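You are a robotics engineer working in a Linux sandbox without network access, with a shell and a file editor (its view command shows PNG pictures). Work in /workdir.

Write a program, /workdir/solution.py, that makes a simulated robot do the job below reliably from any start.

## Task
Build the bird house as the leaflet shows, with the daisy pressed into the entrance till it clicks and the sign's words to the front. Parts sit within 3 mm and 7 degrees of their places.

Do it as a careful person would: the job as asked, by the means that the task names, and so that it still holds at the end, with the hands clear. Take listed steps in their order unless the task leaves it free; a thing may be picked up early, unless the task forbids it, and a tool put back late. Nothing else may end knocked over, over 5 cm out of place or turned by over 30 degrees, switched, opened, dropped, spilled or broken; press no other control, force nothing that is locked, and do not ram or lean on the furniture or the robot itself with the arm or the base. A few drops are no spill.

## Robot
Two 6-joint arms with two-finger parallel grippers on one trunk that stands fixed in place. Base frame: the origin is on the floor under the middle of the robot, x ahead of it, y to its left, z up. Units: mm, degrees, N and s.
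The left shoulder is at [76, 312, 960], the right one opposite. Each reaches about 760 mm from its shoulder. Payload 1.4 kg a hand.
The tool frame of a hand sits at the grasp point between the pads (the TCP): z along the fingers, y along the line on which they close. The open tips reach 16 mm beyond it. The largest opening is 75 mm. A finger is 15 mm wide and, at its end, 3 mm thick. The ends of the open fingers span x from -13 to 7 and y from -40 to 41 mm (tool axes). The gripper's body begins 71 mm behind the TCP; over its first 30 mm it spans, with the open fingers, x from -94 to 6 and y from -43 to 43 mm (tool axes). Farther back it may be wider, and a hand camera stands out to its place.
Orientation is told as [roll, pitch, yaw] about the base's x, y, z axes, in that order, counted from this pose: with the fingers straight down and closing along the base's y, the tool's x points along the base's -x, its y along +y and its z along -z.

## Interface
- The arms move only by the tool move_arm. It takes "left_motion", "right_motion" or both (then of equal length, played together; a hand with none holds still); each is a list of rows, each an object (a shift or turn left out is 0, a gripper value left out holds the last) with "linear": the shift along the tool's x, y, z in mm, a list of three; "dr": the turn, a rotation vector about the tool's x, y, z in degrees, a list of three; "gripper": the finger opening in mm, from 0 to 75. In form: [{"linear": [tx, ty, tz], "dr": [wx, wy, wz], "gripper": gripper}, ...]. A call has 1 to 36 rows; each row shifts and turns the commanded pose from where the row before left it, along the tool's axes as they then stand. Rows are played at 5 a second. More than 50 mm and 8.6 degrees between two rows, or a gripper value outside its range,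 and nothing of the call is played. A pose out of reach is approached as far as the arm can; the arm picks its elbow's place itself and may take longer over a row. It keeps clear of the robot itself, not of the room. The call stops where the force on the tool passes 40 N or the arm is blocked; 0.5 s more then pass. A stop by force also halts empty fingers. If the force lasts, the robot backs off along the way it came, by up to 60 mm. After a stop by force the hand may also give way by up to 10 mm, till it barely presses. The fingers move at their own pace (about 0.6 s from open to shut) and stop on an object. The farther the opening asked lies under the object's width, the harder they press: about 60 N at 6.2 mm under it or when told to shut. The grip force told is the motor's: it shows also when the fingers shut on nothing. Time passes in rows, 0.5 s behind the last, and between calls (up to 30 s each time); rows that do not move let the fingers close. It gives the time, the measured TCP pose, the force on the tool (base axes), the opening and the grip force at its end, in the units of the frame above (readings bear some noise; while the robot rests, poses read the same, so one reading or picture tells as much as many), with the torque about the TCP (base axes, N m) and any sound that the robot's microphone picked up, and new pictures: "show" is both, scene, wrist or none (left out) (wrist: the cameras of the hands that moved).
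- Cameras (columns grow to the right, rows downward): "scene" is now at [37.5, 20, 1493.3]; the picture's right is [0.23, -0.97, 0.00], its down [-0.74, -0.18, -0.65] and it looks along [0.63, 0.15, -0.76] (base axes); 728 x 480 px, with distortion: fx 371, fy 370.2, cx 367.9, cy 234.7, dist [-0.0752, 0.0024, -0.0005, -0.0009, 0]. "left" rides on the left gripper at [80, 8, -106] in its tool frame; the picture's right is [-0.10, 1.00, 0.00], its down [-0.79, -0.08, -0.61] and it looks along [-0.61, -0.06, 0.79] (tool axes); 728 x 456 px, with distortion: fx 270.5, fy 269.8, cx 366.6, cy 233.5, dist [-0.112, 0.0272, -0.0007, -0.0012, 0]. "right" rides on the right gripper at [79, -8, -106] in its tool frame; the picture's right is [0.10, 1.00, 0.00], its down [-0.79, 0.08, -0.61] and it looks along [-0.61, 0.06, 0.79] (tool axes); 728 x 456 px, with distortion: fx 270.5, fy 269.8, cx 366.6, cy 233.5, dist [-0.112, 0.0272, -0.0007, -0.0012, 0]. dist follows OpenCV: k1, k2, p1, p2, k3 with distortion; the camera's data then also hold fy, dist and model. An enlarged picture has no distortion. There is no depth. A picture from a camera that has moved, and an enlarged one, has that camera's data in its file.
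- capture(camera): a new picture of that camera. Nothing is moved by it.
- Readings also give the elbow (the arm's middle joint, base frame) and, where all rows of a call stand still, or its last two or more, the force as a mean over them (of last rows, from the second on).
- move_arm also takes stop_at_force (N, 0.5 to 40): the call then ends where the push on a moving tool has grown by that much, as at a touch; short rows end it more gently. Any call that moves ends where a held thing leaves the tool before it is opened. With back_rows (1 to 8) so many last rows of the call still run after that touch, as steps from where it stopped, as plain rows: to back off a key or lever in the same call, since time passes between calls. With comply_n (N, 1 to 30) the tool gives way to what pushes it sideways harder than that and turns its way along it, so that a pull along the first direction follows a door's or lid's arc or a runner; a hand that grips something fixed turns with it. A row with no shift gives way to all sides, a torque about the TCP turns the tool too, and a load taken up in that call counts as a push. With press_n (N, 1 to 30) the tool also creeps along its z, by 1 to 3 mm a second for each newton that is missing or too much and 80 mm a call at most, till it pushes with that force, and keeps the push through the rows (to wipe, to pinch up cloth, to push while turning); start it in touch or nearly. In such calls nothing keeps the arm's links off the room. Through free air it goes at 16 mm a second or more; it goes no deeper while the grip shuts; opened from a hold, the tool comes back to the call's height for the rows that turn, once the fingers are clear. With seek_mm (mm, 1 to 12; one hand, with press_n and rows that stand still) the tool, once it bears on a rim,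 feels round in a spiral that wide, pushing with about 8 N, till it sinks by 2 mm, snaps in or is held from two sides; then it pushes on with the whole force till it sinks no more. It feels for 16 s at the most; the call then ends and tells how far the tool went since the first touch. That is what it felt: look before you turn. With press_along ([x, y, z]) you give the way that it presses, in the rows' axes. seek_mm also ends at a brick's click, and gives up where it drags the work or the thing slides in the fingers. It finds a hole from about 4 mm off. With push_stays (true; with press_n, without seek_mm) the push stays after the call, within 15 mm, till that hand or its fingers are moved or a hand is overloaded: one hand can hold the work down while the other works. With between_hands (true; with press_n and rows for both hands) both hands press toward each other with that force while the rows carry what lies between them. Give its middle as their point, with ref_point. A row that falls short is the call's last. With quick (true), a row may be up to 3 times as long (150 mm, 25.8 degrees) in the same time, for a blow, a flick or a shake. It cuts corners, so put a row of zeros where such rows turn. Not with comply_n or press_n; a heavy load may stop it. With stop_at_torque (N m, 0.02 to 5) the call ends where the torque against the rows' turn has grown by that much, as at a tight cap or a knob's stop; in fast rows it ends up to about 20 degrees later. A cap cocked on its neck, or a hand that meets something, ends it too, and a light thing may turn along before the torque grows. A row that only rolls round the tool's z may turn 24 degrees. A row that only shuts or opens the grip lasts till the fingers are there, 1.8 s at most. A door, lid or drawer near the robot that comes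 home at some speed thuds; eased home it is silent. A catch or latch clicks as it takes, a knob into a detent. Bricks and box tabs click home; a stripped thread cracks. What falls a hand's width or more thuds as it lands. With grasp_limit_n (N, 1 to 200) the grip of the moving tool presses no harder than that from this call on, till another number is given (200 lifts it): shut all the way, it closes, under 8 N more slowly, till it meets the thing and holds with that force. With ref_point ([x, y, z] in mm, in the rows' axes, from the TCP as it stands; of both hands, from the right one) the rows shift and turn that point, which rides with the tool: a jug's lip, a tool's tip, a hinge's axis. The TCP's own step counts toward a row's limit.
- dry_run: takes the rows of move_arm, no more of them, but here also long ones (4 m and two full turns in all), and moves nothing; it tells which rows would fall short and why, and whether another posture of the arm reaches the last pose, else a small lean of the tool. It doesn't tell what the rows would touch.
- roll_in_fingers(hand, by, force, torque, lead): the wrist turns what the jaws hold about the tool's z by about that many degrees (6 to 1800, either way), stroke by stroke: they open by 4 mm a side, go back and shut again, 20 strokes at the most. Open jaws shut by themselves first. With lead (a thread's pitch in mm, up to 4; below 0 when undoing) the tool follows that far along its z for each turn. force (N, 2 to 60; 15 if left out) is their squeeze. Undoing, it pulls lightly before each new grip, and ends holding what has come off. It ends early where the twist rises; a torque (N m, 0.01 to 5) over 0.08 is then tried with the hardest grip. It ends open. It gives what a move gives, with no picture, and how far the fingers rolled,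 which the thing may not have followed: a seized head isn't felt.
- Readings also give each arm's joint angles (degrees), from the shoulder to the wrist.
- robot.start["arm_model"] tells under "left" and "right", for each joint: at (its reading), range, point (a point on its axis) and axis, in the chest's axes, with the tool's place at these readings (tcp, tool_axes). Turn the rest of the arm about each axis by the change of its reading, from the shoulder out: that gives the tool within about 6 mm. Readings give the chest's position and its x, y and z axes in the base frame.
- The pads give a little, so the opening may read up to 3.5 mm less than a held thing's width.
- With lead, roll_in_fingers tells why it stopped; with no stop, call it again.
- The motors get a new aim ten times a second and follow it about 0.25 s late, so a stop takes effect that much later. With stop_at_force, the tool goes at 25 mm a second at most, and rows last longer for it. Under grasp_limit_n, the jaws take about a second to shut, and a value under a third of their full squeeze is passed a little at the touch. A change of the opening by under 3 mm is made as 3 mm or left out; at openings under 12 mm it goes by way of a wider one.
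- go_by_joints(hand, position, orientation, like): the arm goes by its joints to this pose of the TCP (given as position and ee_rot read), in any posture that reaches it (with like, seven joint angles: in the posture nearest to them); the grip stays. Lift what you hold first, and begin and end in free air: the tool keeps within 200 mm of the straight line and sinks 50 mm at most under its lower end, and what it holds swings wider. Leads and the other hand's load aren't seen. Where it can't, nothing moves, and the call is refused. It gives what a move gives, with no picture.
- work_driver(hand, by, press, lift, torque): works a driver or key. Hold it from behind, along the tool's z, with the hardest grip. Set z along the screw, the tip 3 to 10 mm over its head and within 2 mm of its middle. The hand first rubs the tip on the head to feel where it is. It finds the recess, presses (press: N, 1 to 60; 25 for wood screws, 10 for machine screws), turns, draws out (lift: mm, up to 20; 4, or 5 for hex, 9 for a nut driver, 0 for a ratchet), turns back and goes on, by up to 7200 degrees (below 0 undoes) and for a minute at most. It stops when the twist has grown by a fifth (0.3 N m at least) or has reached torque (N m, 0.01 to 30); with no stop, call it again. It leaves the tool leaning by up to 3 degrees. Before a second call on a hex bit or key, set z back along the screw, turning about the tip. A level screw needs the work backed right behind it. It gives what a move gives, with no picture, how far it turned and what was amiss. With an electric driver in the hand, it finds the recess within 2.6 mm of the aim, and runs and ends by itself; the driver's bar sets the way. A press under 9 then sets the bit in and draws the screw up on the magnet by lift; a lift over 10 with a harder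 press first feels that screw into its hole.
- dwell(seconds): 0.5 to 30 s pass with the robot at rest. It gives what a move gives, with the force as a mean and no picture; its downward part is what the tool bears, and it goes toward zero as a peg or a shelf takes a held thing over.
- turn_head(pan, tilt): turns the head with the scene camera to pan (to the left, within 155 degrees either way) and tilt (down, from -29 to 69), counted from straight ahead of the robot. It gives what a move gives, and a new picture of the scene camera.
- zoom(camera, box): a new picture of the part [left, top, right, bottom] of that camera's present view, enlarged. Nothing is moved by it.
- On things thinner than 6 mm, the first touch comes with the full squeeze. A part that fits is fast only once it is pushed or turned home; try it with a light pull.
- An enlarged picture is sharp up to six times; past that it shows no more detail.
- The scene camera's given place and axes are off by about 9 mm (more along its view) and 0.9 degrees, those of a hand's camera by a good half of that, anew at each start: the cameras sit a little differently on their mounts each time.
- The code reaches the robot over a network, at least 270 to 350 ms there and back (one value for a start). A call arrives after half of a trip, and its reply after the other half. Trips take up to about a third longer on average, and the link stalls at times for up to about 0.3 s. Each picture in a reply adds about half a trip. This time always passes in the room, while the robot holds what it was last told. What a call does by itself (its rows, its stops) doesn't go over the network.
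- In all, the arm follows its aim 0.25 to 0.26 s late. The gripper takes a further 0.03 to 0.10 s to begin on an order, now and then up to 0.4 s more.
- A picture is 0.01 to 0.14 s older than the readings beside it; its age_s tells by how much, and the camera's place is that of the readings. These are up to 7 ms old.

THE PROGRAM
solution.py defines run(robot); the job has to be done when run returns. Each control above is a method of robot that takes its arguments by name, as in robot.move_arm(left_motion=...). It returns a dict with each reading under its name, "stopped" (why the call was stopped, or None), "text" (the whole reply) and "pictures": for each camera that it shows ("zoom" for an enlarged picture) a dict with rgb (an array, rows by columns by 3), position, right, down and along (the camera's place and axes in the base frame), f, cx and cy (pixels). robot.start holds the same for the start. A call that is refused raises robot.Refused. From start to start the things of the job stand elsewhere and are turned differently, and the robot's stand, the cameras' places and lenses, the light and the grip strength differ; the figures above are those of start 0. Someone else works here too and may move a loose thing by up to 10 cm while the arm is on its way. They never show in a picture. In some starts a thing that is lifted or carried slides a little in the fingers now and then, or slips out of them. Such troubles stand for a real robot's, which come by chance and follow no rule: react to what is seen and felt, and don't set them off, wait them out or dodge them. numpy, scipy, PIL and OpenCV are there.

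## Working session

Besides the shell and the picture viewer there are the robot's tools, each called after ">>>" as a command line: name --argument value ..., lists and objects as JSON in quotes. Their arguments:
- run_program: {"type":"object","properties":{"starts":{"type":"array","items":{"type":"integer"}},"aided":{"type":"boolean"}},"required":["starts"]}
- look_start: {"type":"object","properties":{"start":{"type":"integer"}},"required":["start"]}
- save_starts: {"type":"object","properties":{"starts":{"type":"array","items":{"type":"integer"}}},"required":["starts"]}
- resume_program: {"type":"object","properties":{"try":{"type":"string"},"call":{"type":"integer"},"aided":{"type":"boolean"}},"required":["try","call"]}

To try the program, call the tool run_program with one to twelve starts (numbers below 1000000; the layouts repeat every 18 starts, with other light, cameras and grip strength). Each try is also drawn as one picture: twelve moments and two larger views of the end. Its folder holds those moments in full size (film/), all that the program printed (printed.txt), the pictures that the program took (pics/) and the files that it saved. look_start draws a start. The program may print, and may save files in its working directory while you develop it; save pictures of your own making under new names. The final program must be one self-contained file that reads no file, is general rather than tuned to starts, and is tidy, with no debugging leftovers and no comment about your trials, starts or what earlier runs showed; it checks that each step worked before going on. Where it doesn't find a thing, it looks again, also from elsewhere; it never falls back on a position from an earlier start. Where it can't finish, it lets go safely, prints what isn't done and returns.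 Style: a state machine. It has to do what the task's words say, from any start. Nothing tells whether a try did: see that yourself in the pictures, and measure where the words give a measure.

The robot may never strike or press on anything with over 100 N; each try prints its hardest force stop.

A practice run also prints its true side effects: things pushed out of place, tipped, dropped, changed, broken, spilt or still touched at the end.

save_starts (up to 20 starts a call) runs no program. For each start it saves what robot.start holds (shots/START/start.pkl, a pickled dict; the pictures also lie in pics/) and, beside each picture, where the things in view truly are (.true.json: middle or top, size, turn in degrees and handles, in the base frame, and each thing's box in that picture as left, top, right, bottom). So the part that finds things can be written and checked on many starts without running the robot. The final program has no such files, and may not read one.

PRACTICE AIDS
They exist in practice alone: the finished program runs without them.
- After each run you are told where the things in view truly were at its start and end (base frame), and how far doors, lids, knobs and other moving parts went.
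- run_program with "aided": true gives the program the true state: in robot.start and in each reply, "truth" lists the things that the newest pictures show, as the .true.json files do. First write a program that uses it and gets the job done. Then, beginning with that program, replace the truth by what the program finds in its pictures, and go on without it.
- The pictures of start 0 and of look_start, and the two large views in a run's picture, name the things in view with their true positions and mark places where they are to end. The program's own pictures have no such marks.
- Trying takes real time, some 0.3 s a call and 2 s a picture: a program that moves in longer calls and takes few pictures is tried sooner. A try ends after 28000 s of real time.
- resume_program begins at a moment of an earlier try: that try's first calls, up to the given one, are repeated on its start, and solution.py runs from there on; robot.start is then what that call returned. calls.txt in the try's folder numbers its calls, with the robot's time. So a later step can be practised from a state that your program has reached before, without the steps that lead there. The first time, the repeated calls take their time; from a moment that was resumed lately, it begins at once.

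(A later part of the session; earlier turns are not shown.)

```bash
cd /workdir && ls && wc -l src/*.py dev/*.py && cat mk.sh && cat src/a_geometry.py
```

```text
__pycache__
dev
dry.sh
mk.sh
pics
runs
shots
solution.py
sp.sh
src
start0
   218 src/a_geometry.py
   223 src/b_vision.py
   165 src/c_parts.py
   261 src/d_arm.py
   205 src/e_plan.py
   254 src/f_scene.py
   310 src/g_hand.py
   106 src/h_job.py
    19 dev/base.py
    39 dev/cal.py
    42 dev/cal2.py
    43 dev/cal3.py
    60 dev/dry.py
    29 dev/dv.py
    35 dev/ex.py
    24 dev/ex2.py
    67 dev/ex3.py
     9 dev/ex4.py
     6 dev/ex5.py
    26 dev/ex6.py
    20 dev/ex7.py
    33 dev/fake.py
    22 dev/fing.py
    39 dev/fing2.py
    30 dev/kin.py
    39 dev/meas.py
    43 dev/off.py
    65 dev/probe.py
    22 dev/show.py
    31 dev/spy.py
    16 dev/t1.py
     4 dev/t2.py
    20 dev/t3.py
     7 dev/t4.py
  2532 total
#!/bin/bash
# dev build: [-r run call] [experiment files]   (-r embeds the job's state at that call, for resume_program)
cd /workdir; : > /tmp/resume.py
if [ "$1" = -r ]; then python - $2 $3 > /tmp/resume.py <<'P'
import sys,pickle,base64
S=pickle.load(open(f'runs/{sys.argv[1]}/states.pkl','rb'))[0];k=[k for k in S if k[0]==int(sys.argv[2])][0]
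print(f'CALL0={k[0]}\nRESUME=({k[1]!r},{base64.b64encode(S[k])!r})');print(k,file=sys.stderr)
P
shift 3; fi
cat src/*.py dev/probe.py /tmp/resume.py "$@" dev/spy.py > solution.py; python -m py_compile solution.py
import collections
import functools
import itertools

import cv2
import numpy as np
from scipy.spatial.transform import Rotation

X, Y, Z = np.eye(3)


class Trouble(Exception):
    """Something is not as it should be; the job goes on from a new look at the table."""


# ---------------------------------------------------------------- poses (4 x 4 matrices, mm and degrees)

def frame(rotation=None, place=(0, 0, 0)):
    T = np.eye(4)
    if rotation is not None:
        T[:3, :3] = rotation
    T[:3, 3] = place
    return T


def shift(*v):
    return frame(None, np.ravel(v))


def turn(vector):
    """The pose that turns by a rotation vector."""
    return frame(cv2.Rodrigues(np.radians(np.asarray(vector, float)))[0])


def standing(x, y, z, yaw):
    return shift(x, y, z) @ turn(Z * yaw)


def inv(T):
    return frame(T[:3, :3].T, -T[:3, :3].T @ T[:3, 3])


def apply(T, points):
    return np.asarray(points, float) @ T[:3, :3].T + T[:3, 3]


def rotvec(T):
    return Rotation.from_matrix(T[:3, :3]).as_rotvec(degrees=True)


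def yaw_of(T):
    return np.degrees(np.arctan2(T[1, 0], T[0, 0]))


def wrap(angle, period=360):
    return (angle + period / 2) % period - period / 2


def norm(v):
    return np.linalg.norm(v, axis=-1)


def unit(v):
    return v / np.maximum(norm(v), 1e-9)[..., None]


def nudge(six):
    """The pose of a small shift (first three) and turn (last three)."""
    return shift(six[:3]) @ turn(six[3:])


def offset(A, B):
    """The shift and turn from A to B, in A's axes."""
    D = inv(A) @ B
    return np.r_[D[:3, 3], rotvec(D)]


def between(A, B, share):
    return A @ nudge(offset(A, B) * share)


def about(point, T):
    """The motion T, done about a point."""
    return shift(point) @ T @ shift(-np.asarray(point, float))


DOWN = frame(np.diag([-1.0, 1.0, -1.0]))


def tool_pose(place, yaw=0.0, tilt=0.0):
    """The fingers point down, tilted about their closing line toward the heading yaw."""
    return standing(*place, yaw) @ turn(-Y * tilt) @ DOWN


# ---------------------------------------------------------------- shapes

def rectangle(w, h, x=0.0, y=0.0):
    return np.array([(-1, -1), (1, -1), (1, 1), (-1, 1)]) * (w / 2, h / 2) + (x, y)


def oval(w, h, x=0.0, y=0.0, corners=32):
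    a = np.arange(corners) * 2 * np.pi / corners
    return np.c_[np.cos(a) * w / 2 + x, np.sin(a) * h / 2 + y]


class Prism:
    """An outline (anticlockwise) drawn out along the z of its own pose; one with no depth is a flat mark."""

    def __init__(self, outline, low, high, pose=None):
        self.outline, self.low, self.high = np.asarray(outline, float), low, high
        self.pose = np.eye(4) if pose is None else pose
        self.back = inv(self.pose)

    def edges(self):
        """Rows of start, end and the normals of the two faces that meet there."""
        a = self.outline
        b = np.roll(a, -1, 0)
        n = len(a)
        out = np.c_[unit((b - a)[:, ::-1] * (1, -1)), np.zeros(n)]
        up = np.tile(Z, (n, 1))
        a0, b0, a1, b1 = (np.c_[p, np.full(n, z)] for z in (self.low, self.high) for p in (a, b))
        rows = [(a1, b1, up, up)] if self.low == self.high else [
            (a1, b1, up, out), (a0, b0, -up, out), (a0, a1, out, np.roll(out, 1, 0))]
        rows = np.concatenate([np.stack(r, 1) for r in rows]) @ self.pose[:3, :3].T
        rows[:, :2] += self.pose[:3, 3]
        return rows

    def depth(self, points):
        """Roughly the distance of points from the surface, below 0 inside."""
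        p = apply(self.back, points)
        a = self.outline
        e = np.roll(a, -1, 0) - a
        d = p[:, None, :2] - a
        t = np.clip((d * e).sum(2) / (e * e).sum(1), 0, 1)
        side = norm(d - t[..., None] * e).min(1) * np.where(self.holds(p[:, :2]), -1, 1)
        end = np.maximum(self.low - p[:, 2], p[:, 2] - self.high)
        return np.hypot(np.maximum(side, 0), np.maximum(end, 0)) + np.minimum(np.maximum(side, end), 0)

    def holds(self, p):
        a, b = self.outline, np.roll(self.outline, -1, 0)
        spans = (a[:, 1] > p[:, 1:]) != (b[:, 1] > p[:, 1:])
        slope = (b[:, 0] - a[:, 0]) / (b[:, 1] - a[:, 1] + 1e-12)
        return (spans & (p[:, :1] < a[:, 0] + (p[:, 1:] - a[:, 1]) * slope)).sum(1) % 2 == 1

    def hides(self, eye, points):
        """Which points it hides from the eye."""
        eye, p = apply(self.back, eye), apply(self.back, points)
        ray = p - eye
        dz = np.where(np.abs(ray[:, 2]) < 1e-9, 1e-9, ray[:, 2])
        t = np.sort(np.c_[(self.low - eye[2]) / dz, (self.high - eye[2]) / dz], 1).clip(0, 1)
        near, far = (eye[:2] + ray[:, :2] * t[:, k:k + 1] for k in (0, 1))
        a = self.outline
        hit = (t[:, 1] > t[:, 0]) & (np.maximum(near, far) > a.min(0)).all(1)
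        hit &= (np.minimum(near, far) < a.max(0)).all(1)
        if hit.any():
            near, way = near[hit], (far - near)[hit]
            e = np.roll(a, -1, 0) - a
            d = a - near[:, None]
            cross = way[:, :1] * e[:, 1] - way[:, 1:] * e[:, 0] + 1e-12
            s = (d[..., 0] * e[:, 1] - d[..., 1] * e[:, 0]) / cross
            u = (d[..., 0] * way[:, 1:] - d[..., 1] * way[:, :1]) / cross
            hit[hit] = ((s >= 0) & (s <= 1) & (u >= 0) & (u <= 1)).any(1) | self.holds(near)
        return hit


def block(w, d, low, high, x=0.0, y=0.0):
    return Prism(rectangle(w, d, x, y), low, high)


UPRIGHT = turn(X * 90)


def slab(outline, thick, y=0.0):
    """An outline in x and z, with its thickness along y."""
    return Prism(outline, -y - thick / 2, -y + thick / 2, UPRIGHT)


def mark(outline, height, pose=None):
    return Prism(outline, height, height, pose)


class Shape:
    """A rigid thing: solid prisms and flat marks, with points spread along all its edges."""

    def __init__(self, solids, marks=(), spacing=3.0):
        self.solids = list(solids)
        rows = np.concatenate([p.edges() for p in self.solids + list(marks)])
        lengths = norm(rows[:, 1] - rows[:, 0])
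        bend = (rows[:, 2] * rows[:, 3]).sum(1)
        rounded = (bend > 0.85) & (bend < 0.99999)
        counts = np.maximum(np.where((lengths > 3.5) & (spacing < 4), 3, 1), np.round(lengths / spacing)).astype(int)
        edge = np.repeat(np.arange(len(rows)), counts)
        share = np.concatenate([(np.arange(n) + 0.5) / n for n in counts])
        a, b, n1, n2 = rows[edge].transpose(1, 0, 2)
        points = a + (b - a) * share[:, None]
        keep = np.ones(len(points), bool)
        for solid in self.solids:
            keep &= solid.depth(points + 0.05 * (n1 + n2)) > 0
        self.points, self.along = points[keep], unit(b - a)[keep]
        self.normals = np.stack([n1, n2], 1)[keep]
        self.share = (np.minimum(lengths / spacing, 1.5 * np.sqrt(lengths / spacing)) / counts)[edge][keep]
        self.rounded = rounded[edge][keep]
        self.middle = (self.points.min(0) + self.points.max(0)) / 2
        self.radius = norm(self.points - self.middle).max()

    def hides(self, pose, eye, points):
        back = inv(pose)
        eye, points = apply(back, eye), apply(back, points)
        hidden = np.zeros(len(points), bool)
        ray = unit(points - eye)
        near = norm(np.cross(ray, self.middle - eye)) < self.radius + 1
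        if near.any():
            hidden[near] = np.any([solid.hides(eye, points[near]) for solid in self.solids], 0)
        return hidden

    def distance(self, pose, points):
        points = apply(inv(pose), points)
        return np.min([solid.depth(points) for solid in self.solids], 0)
```

```bash
cd /workdir && cat src/b_vision.py src/c_parts.py
```

```text
# ---------------------------------------------------------------- pictures and fitting shapes to them

# Turns the logarithms of red, green and blue into brightness and two colour contrasts, alike in any light.
TONES = np.float32([(1 / 3, 1 / 3, 1 / 3), (-2, 2, 0), (0.6, 0.6, -1.2)]).T


class View:
    """One picture with its camera."""

    def __init__(self, picture):
        self.rgb = np.asarray(picture["rgb"])
        self.height, self.width = self.rgb.shape[:2]
        axes = np.array([picture["right"], picture["down"], picture["along"]]).T
        self.pose = frame(Rotation.from_matrix(axes).as_matrix(), picture["position"])
        self.focal = np.array([picture["f"], picture.get("fy", picture["f"])])
        self.centre = np.array([picture["cx"], picture["cy"]])
        self.dist = np.array(picture.get("dist", [0.0] * 5), float)
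        self.layers = {}

    def pixels(self, points):
        """Where points, given in the camera's axes, show."""
        depth = np.maximum(points[..., 2], 1.0)
        x, y = (points[..., 0] / depth).clip(-2.5, 2.5), (points[..., 1] / depth).clip(-2.5, 2.5)
        k1, k2, p1, p2, k3 = self.dist
        r2 = x * x + y * y
        gain = 1 + r2 * (k1 + r2 * (k2 + r2 * k3))
        u = x * gain + 2 * p1 * x * y + p2 * (r2 + 2 * x * x)
        v = y * gain + 2 * p2 * x * y + p1 * (r2 + 2 * y * y)
        return np.stack([u, v], -1) * self.focal + self.centre

    def project(self, points):
        return self.pixels(apply(inv(self.pose), points))

    def rays(self, pixels):
        """The lines of sight through pixels, in the base frame."""
        p = (np.asarray(pixels, float).reshape(-1, 1, 2) - self.centre) / self.focal
        p = cv2.undistortPoints(p, np.eye(3), self.dist)[:, 0]
        return unit(np.c_[p, np.ones(len(p))]) @ self.pose[:3, :3].T

    def on_level(self, pixels, z):
        rays, eye = self.rays(pixels), self.pose[:3, 3]
        return eye + rays * ((z - eye[2]) / rays[:, 2])[:, None]

    def inside(self, pixels, margin=3):
        return ((pixels > margin) & (pixels < (self.width - 1 - margin, self.height - 1 - margin))).all(-1)

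    def soft(self, blur):
        if blur not in self.layers:
            self.layers[blur] = cv2.GaussianBlur(self.rgb.astype(np.float32), (0, 0), blur) + 25
        return self.layers[blur]

    def sample(self, image, pixels):
        shape = pixels.shape[:-1]
        flat = pixels.reshape(-1, 2).astype(np.float32)
        flat = np.pad(flat, ((0, -len(flat) % 512), (0, 0))).reshape(-1, 512, 2)
        values = cv2.remap(image, flat, None, cv2.INTER_LINEAR, borderMode=cv2.BORDER_REPLICATE)
        return values.reshape(-1, *image.shape[2:])[:int(np.prod(shape))].reshape(*shape, *image.shape[2:])


class Outline:
    """The edge points of a shape that a view shows, with the way in which they move in it."""

    def __init__(self, view, shape, pose, cover=(), only=None):
        self.view = view
        local = inv(view.pose) @ pose
        eye = inv(local)[:3, 3]
        sight = unit(eye - shape.points)
        facing = (shape.normals * sight[:, None]).sum(2)
        keep = (facing.max(1) > 0.02) & ~(shape.rounded & (facing.min(1) > 0))
        keep &= norm(np.cross(sight, shape.along)) > 0.15
        seen = apply(local, shape.points)
        keep &= view.inside(view.pixels(seen)) & (seen[:, 2] > 20)
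        if only is not None:
            keep &= only(shape.points)
        index = np.flatnonzero(keep)
        lifted = shape.points[index] + 0.12 * shape.normals[index].sum(1) + 0.3 * sight[index]
        shown = ~shape.hides(np.eye(4), eye, lifted)
        lifted = apply(pose, lifted)
        for other, other_pose in cover:
            shown &= ~other.hides(other_pose, view.pose[:3, 3], lifted)
        index = index[shown]
        self.index, self.points, self.share = index, shape.points[index], shape.share[index]
        self.along = shape.along[index]
        self.place(pose)

    def place(self, pose):
        local = inv(self.view.pose) @ pose
        self.pixels = self.view.pixels(apply(local, self.points))
        self.tangent = unit(self.view.pixels(apply(local, self.points + 0.2 * self.along)) - self.pixels)
        self.normal = self.tangent[:, ::-1] * (1, -1)
        self.local = local

    def moves(self, pose):
        """How far each point moves across its edge when the shape goes to another pose."""
        pixels = self.view.pixels(apply(inv(self.view.pose) @ pose, self.points))
        return ((pixels - self.pixels) * self.normal).sum(1)

    def profile(self, reach, blur, step=1.0):
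        """The strength of an edge at each distance across each point."""
        steps = np.arange(-round(reach / step) - 1, round(reach / step) + 2) * step
        across = self.pixels[:, None] + steps[:, None] * self.normal[:, None]
        image = self.view.soft(blur)
        rgb = sum(self.view.sample(image, across + k * blur * self.tangent[:, None]) for k in (-2, 0, 2)) / 3
        level = rgb.mean(1, keepdims=True) if reach < 16 else rgb[:, 1:-1]
        strength = norm((rgb[:, 2:] - rgb[:, :-2]) / level @ TONES) / (2 * step) * np.hypot(blur, 0.9) * 2.5
        return steps[1:-1], strength * self.view.inside(across[:, 1:-1], 1)

    def match(self, reach, blur):
        """For each point the distance to the likeliest edge, and how clear that edge is (0 to 1)."""
        step = max(0.5, blur / 2)
        steps, strength = self.profile(reach + step, blur, step)
        left, mid, right = strength[:, :-2], strength[:, 1:-1], strength[:, 2:]
        clear = mid ** 2 / (mid ** 2 + FAINT_EDGE ** 2)
        merit = ((mid >= left) & (mid > right)) * clear * mid ** 0.25 * np.exp(-(steps[1:-1] / reach) ** 2)
        rows, best = np.arange(len(mid)), merit.argmax(1)
        left, mid, right = left[rows, best], mid[rows, best], right[rows, best]
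        fine = (0.5 * (left - right) / np.minimum(left - 2 * mid + right, -1e-9)).clip(-1, 1)
        return steps[1:-1][best] + fine * step, clear[rows, best] * (merit[rows, best] > 0)


FAINT_EDGE = 0.07


class Fit:
    """Fits unknowns so that shapes meet the edges in pictures.

    Each item is (view, shape, a function from the unknowns to the shape's pose, what may cover it, which points
    count). The spread tells how far each unknown may lie from zero.
    """

    def __init__(self, items, spread):
        self.items = [tuple(item) + ((), None)[len(item) - 3:] for item in items]
        self.spread = np.array(spread, float)
        self.value = np.zeros(len(self.spread))
        self.support, self.count, self.merit = 0.0, 0.0, -1.0

    def outlines(self):
        found = [(Outline(view, shape, pose(self.value), cover, only), pose)
                 for view, shape, pose, cover, only in self.items]
        return [(outline, pose) for outline, pose in found if len(outline.points)]

    def slopes(self, outlines):
        steps = np.diag(np.minimum(self.spread, 1.0) * 0.02)
        return np.concatenate([np.array([outline.moves(pose(self.value + step)) / step.sum() for step in steps]).T
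                               for outline, pose in outlines])

    def search(self, trials, blur):
        """Goes to that one of many changes of the unknowns at which most edges are met."""
        outlines = self.outlines()
        if not outlines:
            return self
        pick = slice(None, None, 1 + sum(len(o.points) for o, _ in outlines) // 500)
        moves = np.float32(self.slopes(outlines)[pick]) @ np.float32(trials).T / (blur / 2)
        reach = min(int(np.abs(moves).max()) + 1, 300)
        strength = np.concatenate([o.profile(reach * blur / 2, blur, blur / 2)[1] for o, _ in outlines])[pick]
        share = np.concatenate([o.share for o, _ in outlines])[pick]
        clear = strength / (strength + 3 * FAINT_EDGE)
        clear = (clear - cv2.blur(clear, (21, 1))) * share[:, None]
        columns = (moves + reach + 0.5).astype(int).clip(0, 2 * reach)
        merit = np.take_along_axis(clear, columns, 1).sum(0) / share.sum()
        merit -= 0.002 * (((self.value + trials) / self.spread) ** 2).sum(1)
        self.value, self.merit = self.value + trials[merit.argmax()], merit.max()
        return self

    def refine(self, reaches=(8, 5, 3, 2, 2)):
        for reach in reaches:
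            outlines = self.outlines()
            if not outlines:
                self.support, self.count = 0.0, 0.0
                return self
            blur = 0.8 if reach < 4 else 1.4 if reach < 10 else 2.4
            gap, clear = np.concatenate([o.match(reach, blur) for o, _ in outlines], 1)
            share = np.concatenate([o.share for o, _ in outlines])
            slopes = self.slopes(outlines)
            change = np.zeros(len(self.value))
            for scale in reach * np.array([1.0, 0.6, 0.4, 0.3, 0.3]):
                rest = gap - slopes @ change
                weight = share * clear / (1 + (rest / scale) ** 2) ** 2 / (2 * scale) ** 2
                normal = slopes.T @ (slopes * weight[:, None]) + np.diag(self.spread ** -2)
                change = np.linalg.solve(normal, slopes.T @ (weight * gap) - self.value / self.spread ** 2)
            self.value = self.value + change
            met = share * clear * (np.abs(gap - slopes @ change) < 1.0)
            self.support, self.count = met.sum() / share.sum(), met.sum()
        return self


def grid(*axes):
    """All combinations of values; each axis is (half its range, its step), or None for zero alone."""
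    ranges = [[0.0] if axis is None else np.arange(-round(axis[0] / axis[1]), round(axis[0] / axis[1]) + 1) * axis[1]
              for axis in axes]
    return np.stack(np.meshgrid(*ranges, indexing="ij"), -1).reshape(-1, len(axes))


Sighting = collections.namedtuple("Sighting", "pose support count")


def locate(views, shape, guesses, spread, span=None, cover=(), axes=None):
    """Fits a shape near a guessed pose, or near the best of several.

    It shifts and turns in the given axes, or else about its middle. The span is the grid that is searched in the
    first view; further views add detail.
    """
    def begin(guess):
        pivot = shift(apply(guess, shape.middle)) if axes is None else axes
        local = inv(pivot) @ guess
        fit = Fit([(views[0], shape, lambda v: pivot @ nudge(v) @ local, cover)], spread)
        return fit.search(trials, 2.0) if span else fit

    def finish(fit):
        fit.refine((10, 7, 5, 3, 2) if span else (5, 3, 2))
        fit.items = [(view, *fit.items[0][1:]) for view in views]
        fit.refine((5, 3, 2, 2) if len(views) > 1 else (2,))
        return Sighting(fit.items[0][2](fit.value), fit.support * (fit.count > 12), fit.count)

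    trials = grid(*span) if span else None
    fits = sorted(map(begin, np.reshape(guesses, (-1, 4, 4))), key=lambda fit: -fit.merit)
    return max(map(finish, fits[:4]), key=lambda seen: seen.support)


def flat_span(reach, step, swing, turn_step):
    return (reach, step), (reach, step), None, None, None, (swing, turn_step)


# ---------------------------------------------------------------- the kit
# Each part has x to its right and y to its back, and its origin where it bears on what carries it.

def mirrored(half):
    """A whole outline from its right half, which is listed from the bottom up."""
    return list(half) + [(-x, z) for x, z in half[::-1] if x]


def peg(width, thick, length, taper=0.8):
    return slab(mirrored([(width / 2 - taper, -length), (width / 2, 2.5 - length), (width / 2, 0)]), thick)


def on_faces(outline, thick):
    return [mark(outline, side * thick / 2, UPRIGHT) for side in (-1, 1)]


POST_HOLES = [(42, 64), (-42, 64), (42, -20), (-42, -20)]
PLATE = Shape([block(200, 160, -16, 0)],
              [mark(rectangle(13, 13, x, y), 0) for x, y in POST_HOLES]
              + [mark(rectangle(41, 5, x, -68), 0) for x in (-60, 60)] + [mark(rectangle(9, 5, -73.5, -46), 0)]
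              + [mark(oval(24, 13, x, y, 20), 0) for x, y in ((2, -38), (-2, -54), (2, -70))])

POST_SIDE = np.array([(10, -10, 0), (10, -2.6, 0), (5.7, -2.6, 0), (5.7, 2.6, 0), (10, 2.6, 0)])
POST = Shape([Prism(np.concatenate([apply(turn(Z * 90 * k), POST_SIDE)[:, :2] for k in range(4)]), 0, 100),
              peg(12, 12, 11)], (), 2.5)
WALL = Shape([slab(mirrored([(34, 0), (35.5, 3), (35.5, 97), (34, 100)]), 4)], (), 2.5)
GABLE_OUTLINE = mirrored([(34, 0), (35.5, 3), (35.5, 119), (0, 154)])
GABLE = Shape([slab(GABLE_OUTLINE, 4)], (), 2.5)
ENTRANCE_HEIGHT = 84
ENTRANCE = Shape([slab(GABLE_OUTLINE, 4)],
                 [ring for size in (25, 28, 39) for ring in on_faces(oval(size, size, 0, ENTRANCE_HEIGHT), 4)], 2.5)
PICKET = np.array(mirrored([(5, 0), (5, 33), (0, 40)]))
FENCE = Shape([slab(PICKET + (x, 0), 5) for x in (-24, -8, 8, 24)]
              + [block(64, 4, low, low + 7) for low in (0, 20)] + [peg(40, 4, 11)], (), 1.5)
SIGN = Shape([peg(8, 4, 11.5), block(15, 11, 0, 4), block(12, 4, 4, 46), slab(oval(48, 32, 0, 60), 6)], (), 1.5)
BIRD = Shape([peg(6, 6, 11.5, 0.5), Prism(oval(12, 12, corners=16), 0, 3.6), slab(oval(30, 21, 0, 14), 14),
              slab(oval(14, 14, 12, 26.5), 12), slab([(18.5, 23.7), (25.5, 25.7), (18.5, 28.3)], 5),
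              slab([(-13.5, 14.5), (-8.5, 21.5), (-22.5, 31.5), (-27.3, 24.5)], 6)], (), 1.2)
PETAL = oval(16, 12, 19, 0, 16)
DAISY = Shape([Prism(oval(24, 24), -9, 0), Prism(oval(30, 30), 0, 15)]
              + [Prism(PETAL, 1, 4, turn(Z * 45 * k)) for k in range(8)], [mark(oval(17, 17), 15)], 1.5)
ROOF_SLOPE = [(0, 0), (66, -66), (69.5, -62.5), (3.5, 3.5)]
ROOF = Shape([slab(ROOF_SLOPE, 122), slab([(-x, z) for x, z in ROOF_SLOPE[::-1]], 122), block(14, 122, 2, 26),
              block(14, 78, -22, -10)], [mark(rectangle(7, 7), 26)])

BOARD = Shape([block(280, 300, -6, 0)], (), 6)
TABLE_TOP, BOARD_TOP, PLATE_TOP = 750.0, 756.0, 766.0

# Colours, as the two contrasts of View.tones less those of the table.
LAWN, BROWN, GREEN, WHITE = (0.47, 0.17), (-0.39, 0.32), (0.2, 0.14), (0.03, -0.09)
PINK, BLUE, YELLOW = (-0.3, 0.0), (0.6, -0.5), (-0.22, 0.8)

Grasp = collections.namedtuple("Grasp", "hand width tilt cost")


def grasps(point, closing, width, depth=6.0, cost=0.0, turns=(0, 180)):
    """Ways for the hand to hold a point of a part, at many tilts; closing is the heading of the closing line."""
    return [Grasp(tool_pose(point, closing - 90 + flip, tilt) @ shift(0, 0, -depth), width, tilt, cost)
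            for flip in turns for tilt in range(-120, 121, 10)]


def tip_grasps(point, width, thick, cost, turns=(0, 180)):
    """Ways to hold a part across its width with the fingers' corners alone, as it lies on one of its faces."""
    found = []
    for flip, side, slant in itertools.product(turns, (-1, 1), range(-50, 51, 10)):
        tilt = side * (90 - slant)
        corner = (side * np.clip(slant / 3, -6, 6), 0, 16)
        low = apply(standing(*point, flip - 90), (side * (thick / 2 - 1.7), 0, 0))
        found.append(Grasp(tool_pose(low, flip - 90, tilt) @ shift(-np.array(corner)), width, tilt, cost))
    return found


def hull(*solids):
    return Shape(solids, (), 9)


def lying(height, middle, sides=(90, -90)):
    """A part's poses on its faces, about the point of the table under its middle."""
    return [shift(0, 0, height) @ turn(X * side) @ shift(0, 0, -middle) for side in sides]


class Kind:
    """A kind of part.

    shape, solid: its look and its rough solid; patch: the part of it that has the colour. twins: in how many turns about its z it is the same.
    rests: its poses on a flat top. mouth: its points that first meet its place, sink mm before it is home.
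    slack: how far these may be off in x and y. wobble: how far it may sit off its place (mm and degrees).
    tilt: the hand's tilt that suits it best.
    """

    def __init__(self, name, shape, solid, colour, twins, rests, mouth, sink, slack, wobble, holds, tilt=25,
                 patch=None):
        self.name, self.shape, self.solid, self.colour, self.rests = name, shape, solid, colour, rests
        self.mouth, self.sink, self.slack, self.wobble = np.array(mouth, float), sink, np.array(slack), wobble
        self.twins = [turn(Z * 360 * k / twins) for k in range(twins)]
        self.grasps = sorted((g._replace(cost=g.cost + (abs(g.tilt - tilt) / 30) ** 1.5) for g in holds),
                             key=lambda g: g.cost)
        self.balls = np.c_[solid.points, np.zeros(len(solid.points))]
        self.patch = solid if patch is None else hull(*shape.solids[patch])


PEG_WOBBLE, PANEL_WOBBLE = (0.5, 0.5, 0.5, 1, 1, 3), (0.8, 0.6, 0.5, 1, 0.8, 1)
PANEL_MOUTH = [(-34, 0, 0), (34, 0, 0)]
GABLE_SOLID = hull(slab(mirrored([(35.5, 0), (35.5, 119), (0, 154)]), 4))


def gable_grasps(turns):
    return (grasps((0, 0, 126), 90, 4, turns=turns) + grasps((0, 0, 112), 90, 4, 6, 0.2, turns)
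            + grasps((0, 0, 112), 0, 71, 9, 1.5, turns) + tip_grasps((0, 0, 112), 71, 4, 4, turns))


A_POST = Kind("post", POST, hull(block(20, 20, 0, 100), block(12, 12, -11, 0)), WHITE, 4,
              lying(10, 50, (90,)) + [shift(0, 0, 11)], [(0, 0, -11)], 11, (0.5, 0.5), PEG_WOBBLE,
              grasps((0, 0, 80), 90, 20, 3, turns=(0,)) + grasps((0, 0, 80), 90, 20, 11, 2, (0,)))
A_WALL = Kind("side wall", WALL, hull(block(71, 4, 0, 100)), GREEN, 2,
              lying(2, 50, (90,)), PANEL_MOUTH, 100, (1.3, 0.45), PANEL_WOBBLE,
              grasps((0, 0, 82), 90, 4, turns=(0,)) + grasps((0, 0, 89), 90, 4, 6, 0.4, (0,))
              + grasps((-12, 0, 87), 90, 4, 6, 0.8) + tip_grasps((0, 0, 85), 71, 4, 4, (0,)))
A_GABLE = Kind("plain gable", GABLE, GABLE_SOLID, GREEN, 2,
               lying(2, 70, (90,)), PANEL_MOUTH, 100, (1.3, 0.45), PANEL_WOBBLE, gable_grasps((0,)))
AN_ENTRANCE = Kind("entrance gable", ENTRANCE, GABLE_SOLID, GREEN, 1,
                   lying(2, 70), PANEL_MOUTH, 100, (1.3, 0.45), PANEL_WOBBLE, gable_grasps((0, 180)))
A_DAISY = Kind("daisy", DAISY, hull(Prism(oval(24, 24, corners=8), -9, 0), Prism(oval(55, 55, corners=12), 1, 4),
                                    Prism(oval(30, 30, corners=24), 0, 15)), YELLOW, 8,
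               [shift(0, 0, 9), shift(0, 0, 15) @ turn(X * 180)], [(0, 0, -9)], 9, (0.5, 0.5), PEG_WOBBLE,
               [g for closing in (0, 15, 30) for g in grasps((0, 0, 11.5), closing, 30, 12, turns=(0,))], 0,
               slice(1, 2))
A_SIGN = Kind("sign", SIGN, hull(block(8, 4, -11.5, 0), block(15, 11, 0, 4), block(12, 4, 4, 46),
                                 slab(oval(48, 32, 0, 60, 12), 6)), PINK, 1,
              lying(4.3, 35), [(0, 0, -11.5)], 11.5, (0.7, 0.4), PEG_WOBBLE,
              grasps((0, 0, 60), 90, 6) + grasps((0, 0, 60), 0, 48, 5, 0.5) + tip_grasps((0, 0, 60), 48, 6, 4),
              patch=slice(3, 4))
A_FENCE = Kind("fence", FENCE, hull(block(64, 5, 0, 27), block(58, 5, 27, 40), block(40, 4, -11, 0)), WHITE, 2,
               lying(2.5, 15, (90,)), [(-19, 0, -11), (19, 0, -11)], 11, (0.7, 0.4), (0.5, 0.5, 0.5, 2, 0.5, 1),
               grasps((0, 0, 24), 90, 5, turns=(0,)) + grasps((0, 0, 22), 0, 64, 5, 0.6, (0,))
               + [g for x in (12, 22) for g in grasps((x, 0, 26), 90, 5, 8, x / 40)]
               + tip_grasps((0, 0, 23.5), 64, 5, 4, (0,)))
A_ROOF = Kind("roof", ROOF, hull(*ROOF.solids), WHITE, 2,
              [shift(0, 0, 66)], [(0, -39, -22), (0, 39, -22)], 22, (2.0, 0.7), (1, 1, 1, 1.5, 2, 1.5),
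              grasps((0, 0, 13), 0, 14, 11, turns=(0,)))
A_BIRD = Kind("bird", BIRD, hull(block(6, 6, -11.5, 0), block(12, 12, 0, 4), slab(oval(30, 21, 0, 14, 8), 14),
                                 block(14, 12, 20, 33.5, 12), block(52, 6, 22, 30, -1)), BLUE, 1,
              [shift(0, 0, 11.5)] + lying(7, 14), [(0, 0, -11.5)], 11.5, (0.5, 0.45), (0.5, 0.5, 0.5, 2, 2, 4),
              grasps((0, 0, 15), 90, 14, 8) + grasps((-0.9, 0, 25), 0, 52.8, 7, 1.0)
              + tip_grasps((-0.9, 0, 25), 52.8, 14, 2), patch=slice(2, 6))

# The leaflet's steps: each part, its place on the plate, and the earlier steps whose parts guide it there.
Step = collections.namedtuple("Step", "kind slot guides")
STEPS = [Step(A_POST, shift(x, y, 0), ()) for x, y in POST_HOLES] + [
    Step(A_WALL, standing(42, 22, 0, 90), (2, 0)), Step(A_WALL, standing(-42, 22, 0, 90), (3, 1)),
    Step(A_GABLE, shift(0, 64, 0), (1, 0)), Step(AN_ENTRANCE, shift(0, -20, 0), (3, 2)),
    Step(A_DAISY, shift(0, -22, ENTRANCE_HEIGHT) @ UPRIGHT, (7,)), Step(A_SIGN, shift(-73.5, -46, 0), ()),
    Step(A_FENCE, shift(-60, -68, 0), ()), Step(A_FENCE, shift(60, -68, 0), ()),
    Step(A_ROOF, shift(0, 22, 154), (7, 6)), Step(A_BIRD, shift(0, 22, 180), (12,))]

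# The holders on the two boards: the part that each carries, its place, and its width, depth and height.
HOLDERS = {"left": [(A_POST, (x, -110, 12), (24, 24, 12)) for x in (105, 35, -35, -105)]
           + [(A_WALL, (x, -20, 0), (84, 16, 20)) for x in (65, -65)]
           + [(A_GABLE, (-65, 90, 0), (84, 16, 20)), (AN_ENTRANCE, (65, 90, 0), (84, 16, 20))],
           "right": [(A_SIGN, (95, -30, 12), (20, 16, 12)), (A_BIRD, (100, 85, 12), (18, 18, 12))]
           + [(A_FENCE, (x, -110, 12), (52, 16, 12)) for x in (-85, 15)]}
BOARDS = {side: Shape(BOARD.solids + [block(w, d, 0, h, x, y) for _, (x, y, _), (w, d, h) in holders], (), 5)
          for side, holders in HOLDERS.items()}
```

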